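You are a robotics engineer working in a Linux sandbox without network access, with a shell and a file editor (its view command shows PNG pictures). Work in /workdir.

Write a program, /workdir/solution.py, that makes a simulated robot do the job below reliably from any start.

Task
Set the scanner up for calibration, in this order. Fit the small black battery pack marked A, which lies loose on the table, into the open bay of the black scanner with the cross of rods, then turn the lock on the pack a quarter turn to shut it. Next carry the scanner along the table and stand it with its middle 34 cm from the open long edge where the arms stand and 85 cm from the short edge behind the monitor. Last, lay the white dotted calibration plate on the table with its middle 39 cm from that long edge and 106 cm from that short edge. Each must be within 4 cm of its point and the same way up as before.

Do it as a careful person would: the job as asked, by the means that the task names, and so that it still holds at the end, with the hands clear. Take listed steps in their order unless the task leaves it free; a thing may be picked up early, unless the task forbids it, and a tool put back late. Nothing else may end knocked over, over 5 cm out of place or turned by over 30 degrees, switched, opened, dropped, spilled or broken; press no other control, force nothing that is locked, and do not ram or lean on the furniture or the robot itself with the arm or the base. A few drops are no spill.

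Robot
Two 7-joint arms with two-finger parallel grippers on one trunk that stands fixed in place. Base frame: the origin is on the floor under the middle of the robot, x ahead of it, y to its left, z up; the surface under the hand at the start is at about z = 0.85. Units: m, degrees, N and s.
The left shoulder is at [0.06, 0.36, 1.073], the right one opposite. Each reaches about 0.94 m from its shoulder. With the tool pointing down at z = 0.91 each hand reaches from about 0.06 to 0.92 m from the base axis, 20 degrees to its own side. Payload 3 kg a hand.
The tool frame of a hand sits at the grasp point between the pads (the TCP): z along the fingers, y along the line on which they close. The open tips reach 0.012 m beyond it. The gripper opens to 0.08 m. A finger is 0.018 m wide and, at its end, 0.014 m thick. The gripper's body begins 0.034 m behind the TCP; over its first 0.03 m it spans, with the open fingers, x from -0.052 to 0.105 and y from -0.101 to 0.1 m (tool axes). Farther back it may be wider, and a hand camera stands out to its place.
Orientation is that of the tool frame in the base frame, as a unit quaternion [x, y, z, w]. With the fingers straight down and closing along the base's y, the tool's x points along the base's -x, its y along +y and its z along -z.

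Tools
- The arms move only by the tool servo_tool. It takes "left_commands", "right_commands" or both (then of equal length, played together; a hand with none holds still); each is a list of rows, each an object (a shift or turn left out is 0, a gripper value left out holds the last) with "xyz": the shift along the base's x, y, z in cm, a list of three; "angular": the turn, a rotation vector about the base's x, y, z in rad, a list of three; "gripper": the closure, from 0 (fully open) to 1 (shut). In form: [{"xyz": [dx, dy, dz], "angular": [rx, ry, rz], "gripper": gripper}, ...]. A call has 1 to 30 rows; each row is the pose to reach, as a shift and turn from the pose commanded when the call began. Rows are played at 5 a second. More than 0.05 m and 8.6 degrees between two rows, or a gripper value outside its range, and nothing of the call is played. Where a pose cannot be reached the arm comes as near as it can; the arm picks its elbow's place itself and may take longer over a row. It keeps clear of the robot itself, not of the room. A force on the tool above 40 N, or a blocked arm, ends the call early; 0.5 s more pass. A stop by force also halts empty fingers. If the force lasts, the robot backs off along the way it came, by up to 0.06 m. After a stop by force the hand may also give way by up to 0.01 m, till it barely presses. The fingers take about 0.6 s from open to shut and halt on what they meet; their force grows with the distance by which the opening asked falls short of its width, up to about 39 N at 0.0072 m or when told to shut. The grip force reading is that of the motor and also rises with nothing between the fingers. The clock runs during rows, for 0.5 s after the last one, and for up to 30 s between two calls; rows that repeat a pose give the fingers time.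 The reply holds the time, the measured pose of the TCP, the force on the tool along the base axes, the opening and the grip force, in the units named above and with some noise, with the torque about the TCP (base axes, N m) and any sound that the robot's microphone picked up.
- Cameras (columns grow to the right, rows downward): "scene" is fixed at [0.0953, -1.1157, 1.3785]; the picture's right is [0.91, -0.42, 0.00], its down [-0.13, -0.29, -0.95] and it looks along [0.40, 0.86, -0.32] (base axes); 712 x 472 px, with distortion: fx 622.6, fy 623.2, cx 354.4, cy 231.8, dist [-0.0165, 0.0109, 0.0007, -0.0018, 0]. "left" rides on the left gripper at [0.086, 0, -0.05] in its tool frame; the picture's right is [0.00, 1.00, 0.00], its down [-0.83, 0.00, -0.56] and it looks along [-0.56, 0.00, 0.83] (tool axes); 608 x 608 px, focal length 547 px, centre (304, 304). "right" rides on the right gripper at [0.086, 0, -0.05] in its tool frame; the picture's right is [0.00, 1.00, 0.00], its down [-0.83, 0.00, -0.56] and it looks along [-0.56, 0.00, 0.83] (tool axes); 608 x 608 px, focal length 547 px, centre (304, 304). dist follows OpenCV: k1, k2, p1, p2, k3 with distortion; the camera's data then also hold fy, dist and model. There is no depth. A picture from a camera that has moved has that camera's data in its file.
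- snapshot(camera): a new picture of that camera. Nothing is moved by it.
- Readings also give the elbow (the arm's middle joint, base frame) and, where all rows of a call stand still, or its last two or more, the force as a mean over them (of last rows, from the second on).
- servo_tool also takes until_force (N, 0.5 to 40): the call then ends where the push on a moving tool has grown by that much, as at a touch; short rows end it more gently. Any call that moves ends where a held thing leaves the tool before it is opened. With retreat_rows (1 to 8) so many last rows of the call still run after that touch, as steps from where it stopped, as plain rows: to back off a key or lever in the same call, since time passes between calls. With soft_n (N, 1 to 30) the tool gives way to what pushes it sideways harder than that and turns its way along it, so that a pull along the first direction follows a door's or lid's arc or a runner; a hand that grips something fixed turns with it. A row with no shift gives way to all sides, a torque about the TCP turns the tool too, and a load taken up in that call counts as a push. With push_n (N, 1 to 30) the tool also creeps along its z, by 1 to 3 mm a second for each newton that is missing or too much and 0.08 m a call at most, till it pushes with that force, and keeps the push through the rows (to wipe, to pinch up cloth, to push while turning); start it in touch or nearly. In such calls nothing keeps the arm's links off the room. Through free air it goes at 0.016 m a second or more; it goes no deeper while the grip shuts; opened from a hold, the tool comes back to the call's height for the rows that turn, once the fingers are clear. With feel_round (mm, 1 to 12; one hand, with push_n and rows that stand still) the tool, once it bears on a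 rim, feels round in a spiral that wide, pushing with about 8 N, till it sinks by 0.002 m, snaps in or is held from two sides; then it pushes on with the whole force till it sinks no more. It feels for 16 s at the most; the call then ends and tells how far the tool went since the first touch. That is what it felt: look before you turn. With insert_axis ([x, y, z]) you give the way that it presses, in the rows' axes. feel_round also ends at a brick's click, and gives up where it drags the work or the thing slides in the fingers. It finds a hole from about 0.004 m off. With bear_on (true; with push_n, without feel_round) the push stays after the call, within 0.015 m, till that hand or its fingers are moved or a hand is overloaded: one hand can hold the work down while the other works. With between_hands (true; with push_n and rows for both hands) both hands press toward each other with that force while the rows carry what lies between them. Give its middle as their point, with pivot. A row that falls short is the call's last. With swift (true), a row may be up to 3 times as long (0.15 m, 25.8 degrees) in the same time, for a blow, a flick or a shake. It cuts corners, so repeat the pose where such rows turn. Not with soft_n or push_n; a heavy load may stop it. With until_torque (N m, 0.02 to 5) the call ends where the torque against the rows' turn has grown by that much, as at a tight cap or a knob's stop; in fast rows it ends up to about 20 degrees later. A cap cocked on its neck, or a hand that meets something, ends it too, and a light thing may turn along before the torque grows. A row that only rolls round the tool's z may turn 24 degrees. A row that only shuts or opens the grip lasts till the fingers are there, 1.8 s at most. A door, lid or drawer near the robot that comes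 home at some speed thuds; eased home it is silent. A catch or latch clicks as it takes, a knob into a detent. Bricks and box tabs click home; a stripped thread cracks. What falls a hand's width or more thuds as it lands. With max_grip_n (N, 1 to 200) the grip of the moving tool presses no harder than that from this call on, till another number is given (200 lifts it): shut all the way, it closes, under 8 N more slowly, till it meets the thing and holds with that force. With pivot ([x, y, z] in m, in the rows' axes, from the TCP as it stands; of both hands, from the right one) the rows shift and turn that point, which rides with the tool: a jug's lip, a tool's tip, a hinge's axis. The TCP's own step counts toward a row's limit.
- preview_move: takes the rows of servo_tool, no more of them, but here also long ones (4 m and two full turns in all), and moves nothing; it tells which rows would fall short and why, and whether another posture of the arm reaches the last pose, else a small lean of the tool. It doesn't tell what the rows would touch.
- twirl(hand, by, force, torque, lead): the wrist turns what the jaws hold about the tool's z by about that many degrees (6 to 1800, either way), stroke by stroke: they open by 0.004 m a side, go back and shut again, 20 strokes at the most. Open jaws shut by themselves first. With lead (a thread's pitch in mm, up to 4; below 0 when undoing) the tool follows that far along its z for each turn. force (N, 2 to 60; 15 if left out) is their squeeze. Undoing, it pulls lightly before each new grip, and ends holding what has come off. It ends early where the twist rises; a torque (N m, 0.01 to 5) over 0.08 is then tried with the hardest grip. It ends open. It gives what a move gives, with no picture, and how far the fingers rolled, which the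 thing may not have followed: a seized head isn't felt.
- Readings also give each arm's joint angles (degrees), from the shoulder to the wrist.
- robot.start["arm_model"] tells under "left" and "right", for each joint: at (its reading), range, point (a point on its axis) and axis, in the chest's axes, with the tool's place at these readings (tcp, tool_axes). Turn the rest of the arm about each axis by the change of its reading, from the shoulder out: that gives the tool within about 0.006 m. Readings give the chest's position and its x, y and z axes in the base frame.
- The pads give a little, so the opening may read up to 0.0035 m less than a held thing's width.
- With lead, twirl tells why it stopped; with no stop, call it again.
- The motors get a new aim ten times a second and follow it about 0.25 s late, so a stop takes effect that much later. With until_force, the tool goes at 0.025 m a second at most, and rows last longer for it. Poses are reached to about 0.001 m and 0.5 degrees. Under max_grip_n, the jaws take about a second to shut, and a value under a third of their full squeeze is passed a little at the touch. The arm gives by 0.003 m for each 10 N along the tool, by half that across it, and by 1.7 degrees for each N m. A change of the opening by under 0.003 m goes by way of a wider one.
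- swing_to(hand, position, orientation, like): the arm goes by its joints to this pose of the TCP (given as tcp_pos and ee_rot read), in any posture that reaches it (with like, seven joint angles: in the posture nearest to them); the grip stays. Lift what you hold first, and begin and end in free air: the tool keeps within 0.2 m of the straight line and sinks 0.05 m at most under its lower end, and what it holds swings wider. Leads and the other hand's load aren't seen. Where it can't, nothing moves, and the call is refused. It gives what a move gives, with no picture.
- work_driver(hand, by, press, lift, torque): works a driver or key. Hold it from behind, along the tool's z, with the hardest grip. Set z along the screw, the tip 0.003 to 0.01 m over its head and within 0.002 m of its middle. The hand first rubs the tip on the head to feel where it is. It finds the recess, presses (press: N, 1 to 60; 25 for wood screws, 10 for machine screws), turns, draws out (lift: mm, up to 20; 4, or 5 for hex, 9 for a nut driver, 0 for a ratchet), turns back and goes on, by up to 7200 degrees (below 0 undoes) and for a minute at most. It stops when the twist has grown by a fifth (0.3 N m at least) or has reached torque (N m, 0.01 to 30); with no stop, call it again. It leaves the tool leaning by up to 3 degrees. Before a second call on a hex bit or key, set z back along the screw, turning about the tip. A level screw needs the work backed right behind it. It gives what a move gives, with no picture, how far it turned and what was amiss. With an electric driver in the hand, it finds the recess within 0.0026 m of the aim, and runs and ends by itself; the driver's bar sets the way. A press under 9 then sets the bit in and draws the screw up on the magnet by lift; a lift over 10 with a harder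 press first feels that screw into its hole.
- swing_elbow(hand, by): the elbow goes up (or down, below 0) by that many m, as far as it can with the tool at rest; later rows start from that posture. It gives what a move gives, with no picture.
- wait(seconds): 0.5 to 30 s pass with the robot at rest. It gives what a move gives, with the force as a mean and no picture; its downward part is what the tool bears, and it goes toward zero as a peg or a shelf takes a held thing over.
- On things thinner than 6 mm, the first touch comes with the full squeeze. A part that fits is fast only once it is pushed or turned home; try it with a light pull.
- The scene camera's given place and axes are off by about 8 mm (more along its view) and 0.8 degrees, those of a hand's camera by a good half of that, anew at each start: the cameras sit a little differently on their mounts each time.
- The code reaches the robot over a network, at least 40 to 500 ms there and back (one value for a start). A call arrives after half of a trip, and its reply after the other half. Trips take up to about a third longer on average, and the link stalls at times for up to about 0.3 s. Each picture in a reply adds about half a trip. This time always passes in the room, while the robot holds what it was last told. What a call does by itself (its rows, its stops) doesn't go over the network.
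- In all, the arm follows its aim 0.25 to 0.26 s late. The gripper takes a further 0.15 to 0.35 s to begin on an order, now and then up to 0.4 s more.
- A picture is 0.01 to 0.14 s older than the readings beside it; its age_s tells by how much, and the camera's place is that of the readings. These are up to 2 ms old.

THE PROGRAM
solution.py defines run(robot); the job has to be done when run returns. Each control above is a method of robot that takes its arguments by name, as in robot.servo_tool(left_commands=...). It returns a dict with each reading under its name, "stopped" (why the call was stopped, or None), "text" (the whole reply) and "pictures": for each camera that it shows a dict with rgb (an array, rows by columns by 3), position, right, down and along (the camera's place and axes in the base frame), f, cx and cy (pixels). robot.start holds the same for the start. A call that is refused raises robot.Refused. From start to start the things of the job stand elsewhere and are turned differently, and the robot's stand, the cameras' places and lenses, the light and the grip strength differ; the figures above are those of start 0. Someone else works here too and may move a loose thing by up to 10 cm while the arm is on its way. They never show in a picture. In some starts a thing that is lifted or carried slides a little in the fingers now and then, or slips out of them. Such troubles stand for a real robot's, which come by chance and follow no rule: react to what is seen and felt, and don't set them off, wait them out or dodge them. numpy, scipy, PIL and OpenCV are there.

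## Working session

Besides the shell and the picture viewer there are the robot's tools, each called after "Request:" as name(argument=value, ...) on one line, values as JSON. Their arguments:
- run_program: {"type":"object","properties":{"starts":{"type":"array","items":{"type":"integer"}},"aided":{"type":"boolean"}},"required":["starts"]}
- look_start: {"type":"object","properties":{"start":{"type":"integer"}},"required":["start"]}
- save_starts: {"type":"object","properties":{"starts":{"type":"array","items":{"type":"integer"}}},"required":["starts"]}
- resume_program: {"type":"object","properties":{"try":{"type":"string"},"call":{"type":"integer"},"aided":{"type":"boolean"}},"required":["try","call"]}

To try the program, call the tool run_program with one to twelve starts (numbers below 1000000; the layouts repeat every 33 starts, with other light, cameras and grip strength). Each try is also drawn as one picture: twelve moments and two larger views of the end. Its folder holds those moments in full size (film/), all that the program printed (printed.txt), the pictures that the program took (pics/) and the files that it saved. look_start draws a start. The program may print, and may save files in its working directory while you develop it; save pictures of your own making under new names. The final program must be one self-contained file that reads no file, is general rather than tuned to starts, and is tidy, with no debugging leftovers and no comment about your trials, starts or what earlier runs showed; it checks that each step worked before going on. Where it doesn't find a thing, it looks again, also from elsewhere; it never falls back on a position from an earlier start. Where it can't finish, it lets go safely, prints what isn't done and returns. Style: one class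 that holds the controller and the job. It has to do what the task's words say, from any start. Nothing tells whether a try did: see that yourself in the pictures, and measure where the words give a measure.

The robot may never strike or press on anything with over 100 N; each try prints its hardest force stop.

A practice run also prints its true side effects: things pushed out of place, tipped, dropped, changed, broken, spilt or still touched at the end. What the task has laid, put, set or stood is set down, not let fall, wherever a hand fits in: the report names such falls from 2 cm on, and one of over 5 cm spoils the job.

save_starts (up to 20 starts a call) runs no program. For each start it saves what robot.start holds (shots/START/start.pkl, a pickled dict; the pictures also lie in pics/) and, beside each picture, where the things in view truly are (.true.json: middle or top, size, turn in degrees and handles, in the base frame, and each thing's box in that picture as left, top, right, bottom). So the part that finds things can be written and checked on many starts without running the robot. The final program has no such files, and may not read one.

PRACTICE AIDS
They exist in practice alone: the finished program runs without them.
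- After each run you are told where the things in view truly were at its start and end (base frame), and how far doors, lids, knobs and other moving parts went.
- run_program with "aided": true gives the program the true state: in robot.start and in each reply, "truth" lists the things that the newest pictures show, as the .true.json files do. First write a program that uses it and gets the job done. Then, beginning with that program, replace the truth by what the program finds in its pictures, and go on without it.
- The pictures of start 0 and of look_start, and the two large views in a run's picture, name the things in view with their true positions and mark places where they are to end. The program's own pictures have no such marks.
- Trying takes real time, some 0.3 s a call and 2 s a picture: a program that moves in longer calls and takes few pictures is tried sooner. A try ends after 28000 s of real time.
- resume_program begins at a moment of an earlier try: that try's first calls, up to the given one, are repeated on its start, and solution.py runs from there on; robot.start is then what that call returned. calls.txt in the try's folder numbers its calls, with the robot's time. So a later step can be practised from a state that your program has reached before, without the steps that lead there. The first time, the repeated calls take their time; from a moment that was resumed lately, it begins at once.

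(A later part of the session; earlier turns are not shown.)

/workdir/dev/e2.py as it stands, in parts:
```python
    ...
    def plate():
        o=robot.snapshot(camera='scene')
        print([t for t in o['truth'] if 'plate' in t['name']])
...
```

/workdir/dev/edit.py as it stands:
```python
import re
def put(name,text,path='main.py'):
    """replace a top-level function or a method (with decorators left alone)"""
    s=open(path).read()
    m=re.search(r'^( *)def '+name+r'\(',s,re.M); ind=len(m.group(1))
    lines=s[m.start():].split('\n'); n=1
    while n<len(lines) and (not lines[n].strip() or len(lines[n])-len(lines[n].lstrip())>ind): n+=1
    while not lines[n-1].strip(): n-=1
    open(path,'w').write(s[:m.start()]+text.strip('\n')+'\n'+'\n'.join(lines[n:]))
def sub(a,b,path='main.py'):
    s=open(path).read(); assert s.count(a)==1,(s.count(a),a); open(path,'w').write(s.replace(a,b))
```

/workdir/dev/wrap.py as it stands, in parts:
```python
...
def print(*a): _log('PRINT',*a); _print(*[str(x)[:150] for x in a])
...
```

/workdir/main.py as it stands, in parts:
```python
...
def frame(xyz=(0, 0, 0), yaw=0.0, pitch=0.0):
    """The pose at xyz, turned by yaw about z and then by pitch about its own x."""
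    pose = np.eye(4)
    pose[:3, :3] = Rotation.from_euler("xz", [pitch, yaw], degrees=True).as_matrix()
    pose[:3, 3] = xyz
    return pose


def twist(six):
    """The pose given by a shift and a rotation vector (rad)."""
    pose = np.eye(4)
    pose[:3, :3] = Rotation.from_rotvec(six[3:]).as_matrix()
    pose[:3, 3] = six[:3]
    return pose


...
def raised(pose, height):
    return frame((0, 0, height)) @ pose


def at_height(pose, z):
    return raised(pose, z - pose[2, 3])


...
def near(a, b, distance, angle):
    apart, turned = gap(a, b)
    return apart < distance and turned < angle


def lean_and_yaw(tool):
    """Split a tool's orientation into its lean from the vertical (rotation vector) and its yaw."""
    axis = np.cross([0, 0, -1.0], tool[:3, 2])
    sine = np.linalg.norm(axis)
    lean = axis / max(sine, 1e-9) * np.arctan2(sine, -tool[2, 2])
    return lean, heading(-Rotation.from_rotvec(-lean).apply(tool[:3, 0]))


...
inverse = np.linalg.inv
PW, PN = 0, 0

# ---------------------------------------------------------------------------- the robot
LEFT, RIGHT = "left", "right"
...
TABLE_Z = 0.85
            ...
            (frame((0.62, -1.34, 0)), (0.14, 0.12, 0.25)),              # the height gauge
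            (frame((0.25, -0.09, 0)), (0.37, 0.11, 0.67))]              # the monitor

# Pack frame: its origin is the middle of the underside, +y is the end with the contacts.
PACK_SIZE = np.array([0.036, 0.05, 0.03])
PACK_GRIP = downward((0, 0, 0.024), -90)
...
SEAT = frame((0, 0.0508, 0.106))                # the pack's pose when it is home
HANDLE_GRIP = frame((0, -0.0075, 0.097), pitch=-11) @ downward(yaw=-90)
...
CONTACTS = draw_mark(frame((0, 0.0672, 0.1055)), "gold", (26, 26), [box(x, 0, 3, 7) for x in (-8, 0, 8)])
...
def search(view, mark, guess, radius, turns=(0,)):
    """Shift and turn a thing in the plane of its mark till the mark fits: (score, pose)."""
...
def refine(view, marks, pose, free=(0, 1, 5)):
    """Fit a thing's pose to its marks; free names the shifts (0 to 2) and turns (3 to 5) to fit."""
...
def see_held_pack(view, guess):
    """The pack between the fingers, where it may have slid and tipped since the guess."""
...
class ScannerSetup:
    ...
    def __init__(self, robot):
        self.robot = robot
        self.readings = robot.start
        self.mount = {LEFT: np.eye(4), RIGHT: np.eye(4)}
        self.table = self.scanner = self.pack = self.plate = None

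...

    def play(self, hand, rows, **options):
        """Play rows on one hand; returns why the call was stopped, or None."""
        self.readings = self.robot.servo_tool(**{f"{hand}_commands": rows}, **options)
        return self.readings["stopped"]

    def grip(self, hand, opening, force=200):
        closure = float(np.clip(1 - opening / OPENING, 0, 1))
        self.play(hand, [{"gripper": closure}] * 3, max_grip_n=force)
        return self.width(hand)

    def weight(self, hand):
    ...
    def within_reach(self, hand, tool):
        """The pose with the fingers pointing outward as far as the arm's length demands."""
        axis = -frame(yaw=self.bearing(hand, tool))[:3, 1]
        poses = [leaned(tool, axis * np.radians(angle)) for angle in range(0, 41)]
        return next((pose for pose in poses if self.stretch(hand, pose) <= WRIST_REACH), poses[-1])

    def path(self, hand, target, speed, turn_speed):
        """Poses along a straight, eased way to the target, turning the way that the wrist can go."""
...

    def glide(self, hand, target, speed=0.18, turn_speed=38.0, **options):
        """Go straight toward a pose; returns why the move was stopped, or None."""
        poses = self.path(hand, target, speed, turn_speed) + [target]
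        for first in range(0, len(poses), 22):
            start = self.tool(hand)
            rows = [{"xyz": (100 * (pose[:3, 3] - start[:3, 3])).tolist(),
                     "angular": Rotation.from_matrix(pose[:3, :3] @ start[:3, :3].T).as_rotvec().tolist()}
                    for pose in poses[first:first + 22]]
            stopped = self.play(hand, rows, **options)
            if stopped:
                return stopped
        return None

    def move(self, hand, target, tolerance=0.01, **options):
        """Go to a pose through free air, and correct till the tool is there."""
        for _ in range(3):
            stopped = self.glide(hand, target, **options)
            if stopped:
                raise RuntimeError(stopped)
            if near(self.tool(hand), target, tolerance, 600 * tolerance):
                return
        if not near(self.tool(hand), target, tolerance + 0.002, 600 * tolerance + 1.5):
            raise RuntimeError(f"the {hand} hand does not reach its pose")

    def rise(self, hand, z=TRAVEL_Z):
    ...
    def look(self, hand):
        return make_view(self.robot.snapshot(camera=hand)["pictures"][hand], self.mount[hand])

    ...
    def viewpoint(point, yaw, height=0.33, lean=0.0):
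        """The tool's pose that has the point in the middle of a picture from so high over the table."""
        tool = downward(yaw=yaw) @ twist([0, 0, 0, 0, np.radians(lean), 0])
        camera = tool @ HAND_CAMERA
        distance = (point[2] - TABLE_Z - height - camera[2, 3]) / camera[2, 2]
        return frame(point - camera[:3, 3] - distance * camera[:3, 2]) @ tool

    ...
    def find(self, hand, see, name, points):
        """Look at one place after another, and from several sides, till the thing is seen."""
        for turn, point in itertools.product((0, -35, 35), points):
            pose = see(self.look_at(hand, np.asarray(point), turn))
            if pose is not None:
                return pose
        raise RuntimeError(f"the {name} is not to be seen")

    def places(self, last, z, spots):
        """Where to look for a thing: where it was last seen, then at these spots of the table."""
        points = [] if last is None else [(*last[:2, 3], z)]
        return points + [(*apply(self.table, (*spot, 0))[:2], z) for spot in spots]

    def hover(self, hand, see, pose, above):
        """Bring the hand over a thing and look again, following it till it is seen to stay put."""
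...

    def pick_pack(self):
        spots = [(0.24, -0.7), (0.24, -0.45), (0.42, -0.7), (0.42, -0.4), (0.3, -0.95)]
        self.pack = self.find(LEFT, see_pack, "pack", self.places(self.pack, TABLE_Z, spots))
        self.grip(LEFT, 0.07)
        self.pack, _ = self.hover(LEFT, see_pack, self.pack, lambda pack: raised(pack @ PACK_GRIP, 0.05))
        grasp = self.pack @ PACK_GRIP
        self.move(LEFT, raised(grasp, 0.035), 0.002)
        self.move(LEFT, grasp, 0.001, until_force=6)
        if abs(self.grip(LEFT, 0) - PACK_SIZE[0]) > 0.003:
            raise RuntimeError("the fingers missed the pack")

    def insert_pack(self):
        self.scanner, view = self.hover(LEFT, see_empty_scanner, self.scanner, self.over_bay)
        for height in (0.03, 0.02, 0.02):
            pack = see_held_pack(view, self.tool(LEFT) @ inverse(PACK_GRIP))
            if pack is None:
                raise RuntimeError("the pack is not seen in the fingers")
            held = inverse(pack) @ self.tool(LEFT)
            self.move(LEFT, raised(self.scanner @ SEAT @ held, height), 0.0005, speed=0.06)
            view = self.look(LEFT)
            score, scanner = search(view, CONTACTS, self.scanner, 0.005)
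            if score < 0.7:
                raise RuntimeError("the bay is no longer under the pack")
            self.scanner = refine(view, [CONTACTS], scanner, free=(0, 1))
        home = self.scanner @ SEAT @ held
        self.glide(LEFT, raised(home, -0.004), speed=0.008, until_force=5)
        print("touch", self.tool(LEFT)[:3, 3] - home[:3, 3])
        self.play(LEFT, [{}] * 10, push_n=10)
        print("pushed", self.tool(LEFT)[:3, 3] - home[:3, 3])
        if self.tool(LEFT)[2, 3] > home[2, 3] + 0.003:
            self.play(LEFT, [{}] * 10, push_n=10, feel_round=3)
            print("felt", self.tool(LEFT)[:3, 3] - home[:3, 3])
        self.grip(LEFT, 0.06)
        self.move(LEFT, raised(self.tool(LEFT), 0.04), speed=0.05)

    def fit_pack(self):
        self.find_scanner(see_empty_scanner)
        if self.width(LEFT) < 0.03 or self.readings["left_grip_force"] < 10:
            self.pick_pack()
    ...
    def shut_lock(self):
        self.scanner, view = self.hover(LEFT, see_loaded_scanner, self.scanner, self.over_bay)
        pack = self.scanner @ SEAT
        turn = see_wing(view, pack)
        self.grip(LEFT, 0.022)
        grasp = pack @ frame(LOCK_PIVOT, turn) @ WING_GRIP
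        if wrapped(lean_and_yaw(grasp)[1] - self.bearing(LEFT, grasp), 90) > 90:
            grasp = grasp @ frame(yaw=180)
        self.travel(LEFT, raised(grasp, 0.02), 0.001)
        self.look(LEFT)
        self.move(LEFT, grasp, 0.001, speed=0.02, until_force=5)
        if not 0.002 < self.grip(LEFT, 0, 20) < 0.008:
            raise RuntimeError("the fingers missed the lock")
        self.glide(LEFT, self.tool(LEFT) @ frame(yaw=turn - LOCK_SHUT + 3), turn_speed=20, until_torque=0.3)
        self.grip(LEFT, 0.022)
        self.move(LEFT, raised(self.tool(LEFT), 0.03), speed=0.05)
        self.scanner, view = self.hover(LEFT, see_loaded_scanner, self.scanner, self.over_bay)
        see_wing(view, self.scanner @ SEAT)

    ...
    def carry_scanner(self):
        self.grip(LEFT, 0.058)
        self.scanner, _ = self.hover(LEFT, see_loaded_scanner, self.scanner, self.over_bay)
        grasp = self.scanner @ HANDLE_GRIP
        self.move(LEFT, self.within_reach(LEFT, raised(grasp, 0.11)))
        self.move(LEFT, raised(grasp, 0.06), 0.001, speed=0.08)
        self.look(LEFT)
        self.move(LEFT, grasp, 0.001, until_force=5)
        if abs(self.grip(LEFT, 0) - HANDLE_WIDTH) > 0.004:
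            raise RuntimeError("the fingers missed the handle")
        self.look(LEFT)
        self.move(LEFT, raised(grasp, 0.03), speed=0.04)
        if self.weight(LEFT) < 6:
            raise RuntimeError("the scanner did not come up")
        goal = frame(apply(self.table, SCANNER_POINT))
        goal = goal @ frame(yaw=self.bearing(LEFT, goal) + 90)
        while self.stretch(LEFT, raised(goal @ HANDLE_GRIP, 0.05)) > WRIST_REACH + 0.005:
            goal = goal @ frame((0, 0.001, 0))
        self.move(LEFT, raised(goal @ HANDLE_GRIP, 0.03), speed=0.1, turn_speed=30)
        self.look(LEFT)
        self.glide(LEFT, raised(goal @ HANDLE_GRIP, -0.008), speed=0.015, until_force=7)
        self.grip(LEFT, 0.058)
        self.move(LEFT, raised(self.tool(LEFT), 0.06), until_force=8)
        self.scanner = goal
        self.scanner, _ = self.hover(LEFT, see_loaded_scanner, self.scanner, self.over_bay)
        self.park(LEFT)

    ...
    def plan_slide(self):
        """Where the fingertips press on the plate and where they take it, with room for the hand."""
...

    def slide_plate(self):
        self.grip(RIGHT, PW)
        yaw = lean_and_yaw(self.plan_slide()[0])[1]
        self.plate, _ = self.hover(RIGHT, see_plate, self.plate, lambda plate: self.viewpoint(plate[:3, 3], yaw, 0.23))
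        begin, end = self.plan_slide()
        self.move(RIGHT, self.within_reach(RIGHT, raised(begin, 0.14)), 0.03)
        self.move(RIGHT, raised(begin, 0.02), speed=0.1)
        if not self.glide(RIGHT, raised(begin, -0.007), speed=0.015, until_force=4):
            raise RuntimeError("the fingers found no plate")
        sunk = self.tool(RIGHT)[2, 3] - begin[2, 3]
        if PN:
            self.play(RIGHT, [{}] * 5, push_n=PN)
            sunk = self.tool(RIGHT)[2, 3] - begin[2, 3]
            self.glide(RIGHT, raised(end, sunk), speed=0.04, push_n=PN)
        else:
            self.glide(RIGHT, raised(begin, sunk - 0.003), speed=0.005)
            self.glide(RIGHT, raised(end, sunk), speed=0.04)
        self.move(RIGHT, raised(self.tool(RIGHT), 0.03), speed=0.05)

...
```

```bash
cd /workdir && grep -h "stopped in" runs/009_start3/log.txt | sed 's/.*stopped in/stopped in/' | sort | uniq | head -4; cat > /tmp/e.py <<'EOF'
import sys,re; sys.path.insert(0,'dev')
from edit import *
sub("PW, PN = 0, 0\n","")
sub('''        self.mount = {LEFT: np.eye(4), RIGHT: np.eye(4)}
''','''        self.aim = {hand: self.tool(hand) for hand in (LEFT, RIGHT)}
        self.mount = {LEFT: np.eye(4), RIGHT: np.eye(4)}
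''')
put('glide','''
    def glide(self, hand, target, speed=0.18, turn_speed=38.0, **options):
        """Go straight toward a pose; returns why the move was stopped, or None."""
        poses = self.path(hand, target, speed, turn_speed) + [target]
        for part in np.array_split(poses, -(-len(poses) // 30)):
            start = self.aim[hand]
            rows = [{"xyz": (100 * (pose[:3, 3] - start[:3, 3])).tolist(),
                     "angular": Rotation.from_matrix(pose[:3, :3] @ start[:3, :3].T).as_rotvec().tolist()}
                    for pose in part]
            self.aim[hand] = part[-1]
            stopped = self.play(hand, rows, **options)
            if stopped:
                return stopped
        return None
''')
put('play','''
    def play(self, hand, rows, **options):
        """Play rows on one hand and keep track of its commanded pose; returns why it stopped, or None."""
        self.readings = self.robot.servo_tool(**{f"{hand}_commands": rows}, **options)
        tool = self.tool(hand)
        if self.readings["stopped"] or "push_n" in options or not near(tool, self.aim[hand], 0.004, 2):
            self.aim[hand] = tool
        self.aim[hand] = between(self.aim[hand], tool, 0.2)
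        return self.readings["stopped"]
''')
sub('''def lean_and_yaw(''','''def between(a, b, part):
    step = inverse(a) @ b
    return a @ twist(part * np.append(step[:3, 3], Rotation.from_matrix(step[:3, :3]).as_rotvec()))


def lean_and_yaw(''')
put('move','''
    def move(self, hand, target, tolerance=0.01, **options):
        """Go to a pose through free air, and check that the tool is there."""
        for _ in range(3):
            stopped = self.glide(hand, target, **options)
            if stopped:
                raise RuntimeError(stopped)
            if near(self.tool(hand), target, tolerance, 600 * tolerance):
                return
        raise RuntimeError(f"the {hand} hand does not reach its pose")
''')
sub('''            (frame((0.25, -0.09, 0)), (0.37, 0.11, 0.67))]              # the monitor
''','''            (frame((0.25, -0.09, 0)), (0.37, 0.11, 0.67)),              # the monitor
            (frame((0.5, -0.9, 0)), (1.0, 1.8, 0.016))]                 # the table top with the plate
''')
put('pick_pack','''
    def pick_pack(self):
        spots = [(0.24, -0.7), (0.24, -0.45), (0.42, -0.7), (0.42, -0.4), (0.3, -0.95)]
        self.grip(LEFT, 0.07)
        self.pack = self.find(LEFT, see_pack, "pack", self.places(self.pack, TABLE_Z, spots))
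        self.pack, _ = self.hover(LEFT, see_pack, self.pack, lambda pack: raised(pack @ PACK_GRIP, 0.05))
        grasp = self.pack @ PACK_GRIP
        self.move(LEFT, raised(grasp, 0.035), 0.003)
        self.move(LEFT, grasp, 0.003, until_force=6)
        if abs(self.grip(LEFT, 0) - PACK_SIZE[0]) > 0.003:
            raise RuntimeError("the fingers missed the pack")
''')
put('insert_pack','''
    def insert_pack(self):
        self.scanner, view = self.hover(LEFT, see_empty_scanner, self.scanner, self.over_bay)
        for height in (0.03, 0.016):
            pack = see_held_pack(view, self.tool(LEFT) @ inverse(PACK_GRIP))
            if pack is None:
                raise RuntimeError("the pack is not seen in the fingers")
            held = inverse(pack) @ self.tool(LEFT)
            self.move(LEFT, raised(self.scanner @ SEAT @ held, height), 0.003, speed=0.06)
            view = self.look(LEFT)
            score, scanner = search(view, CONTACTS, self.scanner, 0.005)
            if score < 0.7:
                raise RuntimeError("the bay is no longer under the pack")
            old = self.scanner
            self.scanner = refine(view, [CONTACTS], scanner, free=(0, 1))
            print("contacts", (inverse(old) @ self.scanner)[:2, 3] * 1000, score)
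        home = self.scanner @ SEAT @ held
        self.glide(LEFT, raised(home, -0.004), speed=0.008, until_force=5)
        print("touch", (inverse(self.scanner) @ self.tool(LEFT) @ inverse(home) @ self.scanner @ SEAT - SEAT)[:3, 3] * 1000)
        self.play(LEFT, [{}] * 10, push_n=10)
        print("pushed", (self.tool(LEFT)[:3, 3] - home[:3, 3]) * 1000)
        if self.tool(LEFT)[2, 3] > home[2, 3] + 0.004:
            self.play(LEFT, [{}] * 10, push_n=10, feel_round=3)
            print("felt", (inverse(self.scanner) @ self.tool(LEFT) @ inverse(home) @ self.scanner @ SEAT - SEAT)[:3, 3] * 1000)
        self.grip(LEFT, 0.06)
        self.move(LEFT, raised(self.tool(LEFT), 0.04), speed=0.05)
''')
sub("raised(grasp, 0.02), 0.001)","raised(grasp, 0.02), 0.003)")
sub("grasp, 0.001, speed=0.02","grasp, 0.003, speed=0.02")
sub("raised(grasp, 0.06), 0.001,","raised(grasp, 0.06), 0.003,")
sub("grasp, 0.001, until_force=5","grasp, 0.003, until_force=5")
sub('''        self.move(LEFT, raised(goal @ HANDLE_GRIP, 0.03), speed=0.1, turn_speed=30)
''','''        aside = self.table[:3, 0] * (self.table[:3, 0] @ (goal - self.scanner)[:3, 3])
        self.move(LEFT, frame(aside) @ raised(grasp, 0.03), speed=0.1)
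        self.move(LEFT, raised(goal @ HANDLE_GRIP, 0.03), speed=0.1, turn_speed=30)
''')
put('slide_plate','''
    def slide_plate(self):
        self.grip(RIGHT, 0)
        yaw = lean_and_yaw(self.plan_slide()[0])[1]
        self.plate, _ = self.hover(RIGHT, see_plate, self.plate, lambda plate: self.viewpoint(plate[:3, 3], yaw, 0.23))
        begin, end = self.plan_slide()
        self.move(RIGHT, self.within_reach(RIGHT, raised(begin, 0.14)), 0.03)
        self.move(RIGHT, raised(begin, 0.02), speed=0.1)
        if not self.glide(RIGHT, raised(begin, -0.007), speed=0.015, until_force=4):
            raise RuntimeError("the fingers found no plate")
        self.play(RIGHT, [{}] * 5, push_n=12)
        self.glide(RIGHT, at_height(end, self.tool(RIGHT)[2, 3]), speed=0.04, push_n=12)
        self.move(RIGHT, raised(self.tool(RIGHT), 0.03), speed=0.05)
''')
EOF
python /tmp/e.py; cat main.py dev/wrap.py > solution.py
```

```text
stopped in row 10 (right hand): the force on the tool changed by as much as was asked; the commanded pose now lies on the row's line, as far along as the tool got"]
stopped in row 10 (right hand): the force on the tool passed its limit at 40 N (the readings are from after the stop); the commanded pose is now the measured one']
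stopped in row 11 (right hand): the force on the tool changed by as much as was asked; the commanded pose now lies on the row's line, as far along as the tool got"]
```

Request:
run_program(starts=[0,1,2,4,5,6,7,8], aided=true)

```text
start 0: the program ran to its end; ended at 241 s after 125 calls; force stops 1, the hardest at 40 N; side effects: none; picture: runs/011_start0/film.png
truly, at the start (base frame, m): laser scanner middle [0.729, 0.418, 0.939], turned 40.0 degrees; scanner battery lock middle [0.6, 0.089, 0.885], turned to 90.0 degrees (shut 0.0, open 90.0); scanning table middle top [0.775, -0.07, 0.85], turned 0.0 degrees; calibration plate middle [0.638, -0.346, 0.858], turned 110.0 degrees; scanning table near end top [0.78, -0.23, 0.85], turned 0.0 degrees; battery pack middle [0.6, 0.1, 0.865], turned 0.0 degrees; upright monitor middle [0.64, 0.711, 1.185], turned 0.0 degrees
truly, at the end (base frame, m): laser scanner middle [0.728, -0.016, 0.939], turned 61.0 degrees; scanner battery lock middle [0.694, 0.003, 0.992], turned to 0.0 degrees (shut 0.0, open 90.0); scanning table middle top [0.775, -0.07, 0.85], turned 0.0 degrees; calibration plate middle [0.776, -0.228, 0.858], turned 110.0 degrees; scanning table near end top [0.78, -0.23, 0.85], turned 0.0 degrees; upright monitor middle [0.64, 0.711, 1.185], turned 0.0 degrees; scan button middle [0.722, -0.55, 0.904], slid to -0.0 (shut 0.0, open 0.003); clear button middle [0.722, -0.595, 0.904], slid to -0.0 (shut 0.0, open 0.003)
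truly, parts that move: scanner battery lock turns from 0 (shut) to 90 (open) degrees: 90 at the start, -0 to 90 on the way, 0 at the end; print button slides from 0 (shut) to 3 (open) mm: -0 at the start, -0 to -0 on the way, -0 at the end; scan button slides from 0 (shut) to 3 (open) mm: -0 at the start, -0 to -0 on the way, -0 at the end; mode dial turns from -55 (shut) to 55 (open) degrees: -55 at the start, -55 to -55 on the way, -55 at the end; cell top drawer slides from 0 (shut) to 400 (open) mm: 0 at the start, 0 to 0 on the way, 0 at the end; clear button slides from 0 (shut) to 3 (open) mm: -0 at the start, -0 to -0 on the way, -0 at the end; zero button slides from 0 (shut) to 3 (open) mm: -0 at the start, -0 to -0 on the way, -0 at the end; gauge lifting lever turns from 0 (shut) to 70 (open) degrees: -0 at the start, -0 to -0 on the way, -0 at the end
fit_pack: stopped in row 10 (left hand): the held thing left the tool; the commanded pose is now the measured one
contacts [ 0.1549 -0.5583] 0.9437246918678284
contacts [0.3214 0.0778] 0.9067807197570801
touch [-0.1779  0.0025  0.6846]
pushed [-0.0615 -0.2374  0.6842]
carry_scanner: stopped in row 5 (left hand): the force on the tool passed its limit at 40 N (the readings are from after the stop); the commanded pose

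start 1: the program ran to its end; ended at 203 s after 97 calls; force stops 0; side effects: none; picture: runs/011_start1/film.png
truly, at the start (base frame, m): laser scanner middle [0.765, 0.38, 0.939], turned -38.0 degrees; scanner battery lock middle [0.55, 0.039, 0.885], turned to 90.0 degrees (shut 0.0, open 90.0); scanning table middle top [0.725, -0.12, 0.85], turned 0.0 degrees; calibration plate middle [0.533, -0.451, 0.858], turned -99.0 degrees; scanning table near end top [0.73, -0.28, 0.85], turned 0.0 degrees; scan button middle [0.672, -0.6, 0.904], slid to -0.0 (shut 0.0, open 0.003); mode dial middle [0.722, -0.62, 0.911], turned to -55.0 degrees (shut -55.0, open 55.0); battery pack middle [0.55, 0.05, 0.865], turned 0.0 degrees; upright monitor middle [0.59, 0.661, 1.185], turned 0.0 degrees
truly, at the end (base frame, m): laser scanner middle [0.68, -0.067, 0.939], turned 55.0 degrees; scanner battery lock middle [0.647, -0.045, 0.992], turned to 0.0 degrees (shut 0.0, open 90.0); scanning table middle top [0.725, -0.12, 0.85], turned 0.0 degrees; calibration plate middle [0.728, -0.284, 0.858], turned -99.0 degrees; scanning table near end top [0.73, -0.28, 0.85], turned 0.0 degrees; upright monitor middle [0.59, 0.661, 1.185], turned 0.0 degrees; battery pack middle [0.638, -0.039, 0.971], turned 56.0 degrees; scan button middle [0.672, -0.6, 0.904], slid to -0.0 (shut 0.0, open 0.003)
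truly, parts that move: scanner battery lock turns from 0 (shut) to 90 (open) degrees: 90 at the start, -0 to 90 on the way, 0 at the end; scan button slides from 0 (shut) to 3 (open) mm: -0 at the start, -0 to -0 on the way, -0 at the end; mode dial turns from -55 (shut) to 55 (open) degrees: -55 at the start, -55 to -55 on the way, -55 at the end; clear button slides from 0 (shut) to 3 (open) mm: -0 at the start, -0 to -0 on the way, -0 at the end; print button slides from 0 (shut) to 3 (open) mm: -0 at the start, -0 to -0 on the way, -0 at the end; light button slides from 0 (shut) to 3 (open) mm: -0 at the start, -0 to -0 on the way, -0 at the end; cell top drawer slides from 0 (shut) to 400 (open) mm: 0 at the start, 0 to 0 on the way, 0 at the end; main switch turns from 0 (shut) to 90 (open) degrees: 90 at the start, 90 to 90 on the way, 90 at the end
contacts [-0.7604  0.0643] 0.9686445593833923
contacts [-0.0469 -0.0873] 0.93190598487854
touch [0.078  0.4263 4.716 ]
pushed [0.4784 0.5223 4.614 ]
felt [1.6388 1.256  4.0272]

start 2: the program ran to its end; ended at 218 s after 110 calls; force stops 0; side effects: none; picture: runs/011_start2/film.png
truly, at the start (base frame, m): laser scanner middle [0.649, 0.4, 0.939], turned 166.0 degrees; scanner battery lock middle [0.55, 0.089, 0.885], turned to 90.0 degrees (shut 0.0, open 90.0); scanning table middle top [0.725, -0.07, 0.85], turned 0.0 degrees; calibration plate middle [0.79, -0.329, 0.858], turned 89.0 degrees; scanning table near end top [0.73, -0.23, 0.85], turned 0.0 degrees; battery pack middle [0.55, 0.1, 0.865], turned 0.0 degrees
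truly, at the end (base frame, m): laser scanner middle [0.682, -0.018, 0.939], turned 58.0 degrees; scanner battery lock middle [0.648, 0.002, 0.992], turned to 0.0 degrees (shut 0.0, open 90.0); scanning table middle top [0.725, -0.07, 0.85], turned 0.0 degrees; calibration plate middle [0.732, -0.22, 0.858], turned 88.0 degrees; scanning table near end top [0.73, -0.23, 0.85], turned 0.0 degrees; scan button middle [0.672, -0.55, 0.904], slid to -0.0 (shut 0.0, open 0.003); clear button middle [0.672, -0.595, 0.904], slid to -0.0 (shut 0.0, open 0.003); mode dial middle [0.722, -0.57, 0.911], turned to -55.0 degrees (shut -55.0, open 55.0); print button middle [0.672, -0.64, 0.904], slid to -0.0 (shut 0.0, open 0.003); battery pack middle [0.639, 0.008, 0.971], turned 56.0 degrees
truly, parts that move: scanner battery lock turns from 0 (shut) to 90 (open) degrees: 90 at the start, -0 to 90 on the way, 0 at the end; scan button slides from 0 (shut) to 3 (open) mm: -0 at the start, -0 to -0 on the way, -0 at the end; clear button slides from 0 (shut) to 3 (open) mm: -0 at the start, -0 to -0 on the way, -0 at the end; mode dial turns from -55 (shut) to 55 (open) degrees: -55 at the start, -55 to -55 on the way, -55 at the end; print button slides from 0 (shut) to 3 (open) mm: -0 at the start, -0 to -0 on the way, -0 at the end; gauge plunger slides from 0 (shut) to 28 (open) mm: -0 at the start, -0 to -0 on the way, -0 at the end; main switch turns from 0 (shut) to 90 (open) degrees: 90 at the start, 90 to 90 on the way, 90 at the end; light button slides from 0 (shut) to 3 (open) mm: -0 at the start, -0 to -0 on the way, -0 at the end
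contacts [-0.3156 -0.2706] 0.9458643794059753
contacts [ 0.3292 -0.1378] 0.9267259836196899
touch [-0.1327  0.2771  1.1488]
pushed [-0.2141 -0.3933  1.1435]

start 4: the program ran to its end; ended at 188 s after 100 calls; force stops 0; side effects: none; picture: runs/011_start4/film.png
truly, at the start (base frame, m): laser scanner middle [0.651, 0.353, 0.939], turned 43.0 degrees; scanner battery lock middle [0.55, 0.039, 0.885], turned to 90.0 degrees (shut 0.0, open 90.0); scanning table middle top [0.725, -0.12, 0.85], turned 0.0 degrees; calibration plate middle [0.519, -0.394, 0.858], turned 124.0 degrees; scanning table near end top [0.73, -0.28, 0.85], turned 0.0 degrees; battery pack middle [0.55, 0.05, 0.865], turned 0.0 degrees
truly, at the end (base frame, m): laser scanner middle [0.679, -0.068, 0.939], turned 55.0 degrees; scanner battery lock middle [0.646, -0.046, 0.992], turned to 0.0 degrees (shut 0.0, open 90.0); scanning table middle top [0.725, -0.12, 0.85], turned 0.0 degrees; calibration plate middle [0.728, -0.276, 0.858], turned 124.0 degrees; scanning table near end top [0.73, -0.28, 0.85], turned 0.0 degrees; upright monitor middle [0.59, 0.661, 1.185], turned 0.0 degrees; battery pack middle [0.637, -0.039, 0.971], turned 54.0 degrees; scan button middle [0.672, -0.6, 0.904], slid to -0.0 (shut 0.0, open 0.003)
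truly, parts that move: scanner battery lock turns from 0 (shut) to 90 (open) degrees: 90 at the start, -0 to 90 on the way, 0 at the end; scan button slides from 0 (shut) to 3 (open) mm: -0 at the start, -0 to -0 on the way, -0 at the end; clear button slides from 0 (shut) to 3 (open) mm: -0 at the start, -0 to -0 on the way, -0 at the end; mode dial turns from -55 (shut) to 55 (open) degrees: -55 at the start, -55 to -55 on the way, -55 at the end; print button slides from 0 (shut) to 3 (open) mm: -0 at the start, -0 to -0 on the way, -0 at the end; cell top drawer slides from 0 (shut) to 400 (open) mm: 0 at the start, 0 to 0 on the way, 0 at the end; zero button slides from 0 (shut) to 3 (open) mm: -0 at the start, -0 to -0 on the way, -0 at the end; gauge plunger slides from 0 (shut) to 28 (open) mm: -0 at the start, -0 to -0 on the way, -0 at the end
fit_pack: the thing is no longer where it was seen
contacts [-0.086  -0.4431] 0.967064619064331
contacts [0.1057 0.1606] 0.9384009838104248
touch [-0.0485  0.8547  1.61  ]
pushed [-0.6352  0.6635  1.6096]

start 5: the program ran to its end; ended at 232 s after 108 calls; force stops 0; side effects: none; picture: runs/011_start5/film.png
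truly, at the start (base frame, m): laser scanner middle [0.775, 0.38, 0.939], turned -86.0 degrees; scanner battery lock middle [0.6, 0.039, 0.885], turned to 90.0 degrees (shut 0.0, open 90.0); scanning table middle top [0.775, -0.12, 0.85], turned 0.0 degrees; calibration plate middle [0.846, -0.445, 0.858], turned -116.0 degrees; scanning table near end top [0.78, -0.28, 0.85], turned 0.0 degrees; battery pack middle [0.6, 0.05, 0.865], turned 0.0 degrees
truly, at the end (base frame, m): laser scanner middle [0.734, -0.07, 0.939], turned 57.0 degrees; scanner battery lock middle [0.7, -0.048, 0.992], turned to 0.8 degrees (shut 0.0, open 90.0); scanning table middle top [0.775, -0.12, 0.85], turned 0.0 degrees; calibration plate middle [0.785, -0.277, 0.858], turned -117.0 degrees; scanning table near end top [0.78, -0.28, 0.85], turned 0.0 degrees; upright monitor middle [0.64, 0.661, 1.185], turned 0.0 degrees; battery pack middle [0.691, -0.042, 0.971], turned 57.0 degrees
truly, parts that move: scanner battery lock turns from 0 (shut) to 90 (open) degrees: 90 at the start, 0.8 to 90 on the way, 0.8 at the end; scan button slides from 0 (shut) to 3 (open) mm: -0 at the start, -0 to -0 on the way, -0 at the end; mode dial turns from -55 (shut) to 55 (open) degrees: -55 at the start, -55 to -55 on the way, -55 at the end; zero button slides from 0 (shut) to 3 (open) mm: -0 at the start, -0 to -0 on the way, -0 at the end; gauge lifting lever turns from 0 (shut) to 70 (open) degrees: -0 at the start, -0 to -0 on the way, -0 at the end; gauge plunger slides from 0 (shut) to 28 (open) mm: -0 at the start, -0 to -0 on the way, -0 at the end; rotary table switch turns from 0 (shut) to 90 (open) degrees: 0 at the start, 0 to 0 on the way, 0 at the end; rotary table platter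 turns from 0 (shut) to 360 (open) degrees: 0 at the start, 0 to 0 on the way, 0 at the end
contacts [0.0542 0.897 ] 0.9693126082420349
contacts [-0.1495  0.0665] 0.9529418349266052
touch [-0.2005 -0.3645 -0.1608]
pushed [-0.4256  0.0247 -0.1581]

start 6: the program ran to its end; ended at 138 s after 75 calls; force stops 0; side effects: scanner/cap is still touched; picture: runs/011_start6/film.png
truly, at the start (base frame, m): laser scanner middle [0.758, 0.38, 0.939], turned -57.0 degrees; scanner battery lock middle [0.6, 0.039, 0.885], turned to 90.0 degrees (shut 0.0, open 90.0); scanning table middle top [0.775, -0.12, 0.85], turned 0.0 degrees; calibration plate middle [0.663, -0.389, 0.858], turned -114.0 degrees; scanning table near end top [0.78, -0.28, 0.85], turned 0.0 degrees; battery pack middle [0.6, 0.05, 0.865], turned 0.0 degrees; upright monitor middle [0.64, 0.661, 1.185], turned 0.0 degrees
truly, at the end (base frame, m): laser scanner middle [0.758, 0.38, 0.939], turned -57.0 degrees; scanner battery lock middle [0.79, 0.401, 1.076], turned to 90.0 degrees (shut 0.0, open 90.0); scanning table middle top [0.775, -0.12, 0.85], turned 0.0 degrees; calibration plate middle [0.663, -0.389, 0.858], turned -114.0 degrees; scanning table near end top [0.78, -0.28, 0.85], turned 0.0 degrees; battery pack middle [0.8, 0.408, 1.056], turned -58.0 degrees; upright monitor middle [0.64, 0.661, 1.185], turned 0.0 degrees; monitor cord middle [1.055, 0.696, 0.853]
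truly, parts that move: scanner battery lock turns from 0 (shut) to 90 (open) degrees: 90 at the start, 90 to 90 on the way, 90 at the end
fit_pack: the thing is no longer where it was seen
fit_pack: the thing is no longer where it was seen
fit_pack: the thing is no longer where it was seen

start 7: the program ran to its end; ended at 97 s after 51 calls; force stops 0; side effects: scanner/cap is still touched; picture: runs/011_start7/film.png
truly, at the start (base frame, m): laser scanner middle [0.717, 0.353, 0.939], turned -66.0 degrees; scanner battery lock middle [0.6, 0.039, 0.885], turned to 90.0 degrees (shut 0.0, open 90.0); scanning table middle top [0.775, -0.12, 0.85], turned 0.0 degrees; calibration plate middle [0.677, -0.287, 0.858], turned 139.0 degrees; scanning table near end top [0.78, -0.28, 0.85], turned 0.0 degrees; battery pack middle [0.6, 0.05, 0.865], turned 0.0 degrees; upright monitor middle [0.64, 0.661, 1.185], turned 0.0 degrees
truly, at the end (base frame, m): laser scanner middle [0.717, 0.353, 0.939], turned -66.0 degrees; scanner battery lock middle [0.753, 0.369, 1.087], turned to 90.0 degrees (shut 0.0, open 90.0); scanning table middle top [0.775, -0.12, 0.85], turned 0.0 degrees; calibration plate middle [0.677, -0.287, 0.858], turned 139.0 degrees; scanning table near end top [0.78, -0.28, 0.85], turned 0.0 degrees; battery pack middle [0.763, 0.373, 1.066], turned -66.0 degrees; upright monitor middle [0.64, 0.661, 1.185], turned 0.0 degrees
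truly, parts that move: scanner battery lock turns from 0 (shut) to 90 (open) degrees: 90 at the start, 90 to 90 on the way, 90 at the end
fit_pack: the thing is no longer where it was seen
fit_pack: the thing is no longer where it was seen
fit_pack: the thing is no longer where it was seen

start 8: the program ran to its end; ended at 216 s after 98 calls; force stops 0; side effects: none; picture: runs/011_start8/film.png
truly, at the start (base frame, m): laser scanner middle [0.67, 0.33, 0.939], turned -165.0 degrees; scanner battery lock middle [0.55, 0.039, 0.885], turned to 90.0 degrees (shut 0.0, open 90.0); scanning table middle top [0.725, -0.12, 0.85], turned 0.0 degrees; calibration plate middle [0.722, -0.423, 0.858], turned 133.0 degrees; scanning table near end top [0.73, -0.28, 0.85], turned 0.0 degrees; battery pack middle [0.55, 0.05, 0.865], turned 0.0 degrees; upright monitor middle [0.59, 0.661, 1.185], turned 0.0 degrees
truly, at the end (base frame, m): laser scanner middle [0.685, -0.069, 0.939], turned 56.0 degrees; scanner battery lock middle [0.652, -0.046, 0.992], turned to 0.0 degrees (shut 0.0, open 90.0); scanning table middle top [0.725, -0.12, 0.85], turned 0.0 degrees; calibration plate middle [0.733, -0.283, 0.858], turned 133.0 degrees; scanning table near end top [0.73, -0.28, 0.85], turned 0.0 degrees; upright monitor middle [0.59, 0.661, 1.185], turned 0.0 degrees; scan button middle [0.672, -0.6, 0.904], slid to -0.0 (shut 0.0, open 0.003); battery pack middle [0.643, -0.04, 0.971], turned 55.0 degrees
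truly, parts that move: scanner battery lock turns from 0 (shut) to 90 (open) degrees: 90 at the start, -0 to 90 on the way, 0 at the end; scan button slides from 0 (shut) to 3 (open) mm: -0 at the start, -0 to -0 on the way, -0 at the end; mode dial turns from -55 (shut) to 55 (open) degrees: -55 at the start, -55 to -55 on the way, -55 at the end; gauge plunger slides from 0 (shut) to 28 (open) mm: -0 at the start, -0 to -0 on the way, -0 at the end; rotary table switch turns from 0 (shut) to 90 (open) degrees: 0 at the start, 0 to 0 on the way, 0 at the end; cell top drawer slides from 0 (shut) to 400 (open) mm: 0 at the start, 0 to 0 on the way, 0 at the end
contacts [-0.0449 -0.1598] 0.9697506427764893
contacts [-0.0237  0.3193] 0.9172112345695496
touch [0.2184 0.4357 1.6203]
pushed [ 0.002  -0.5855  1.6172]
```

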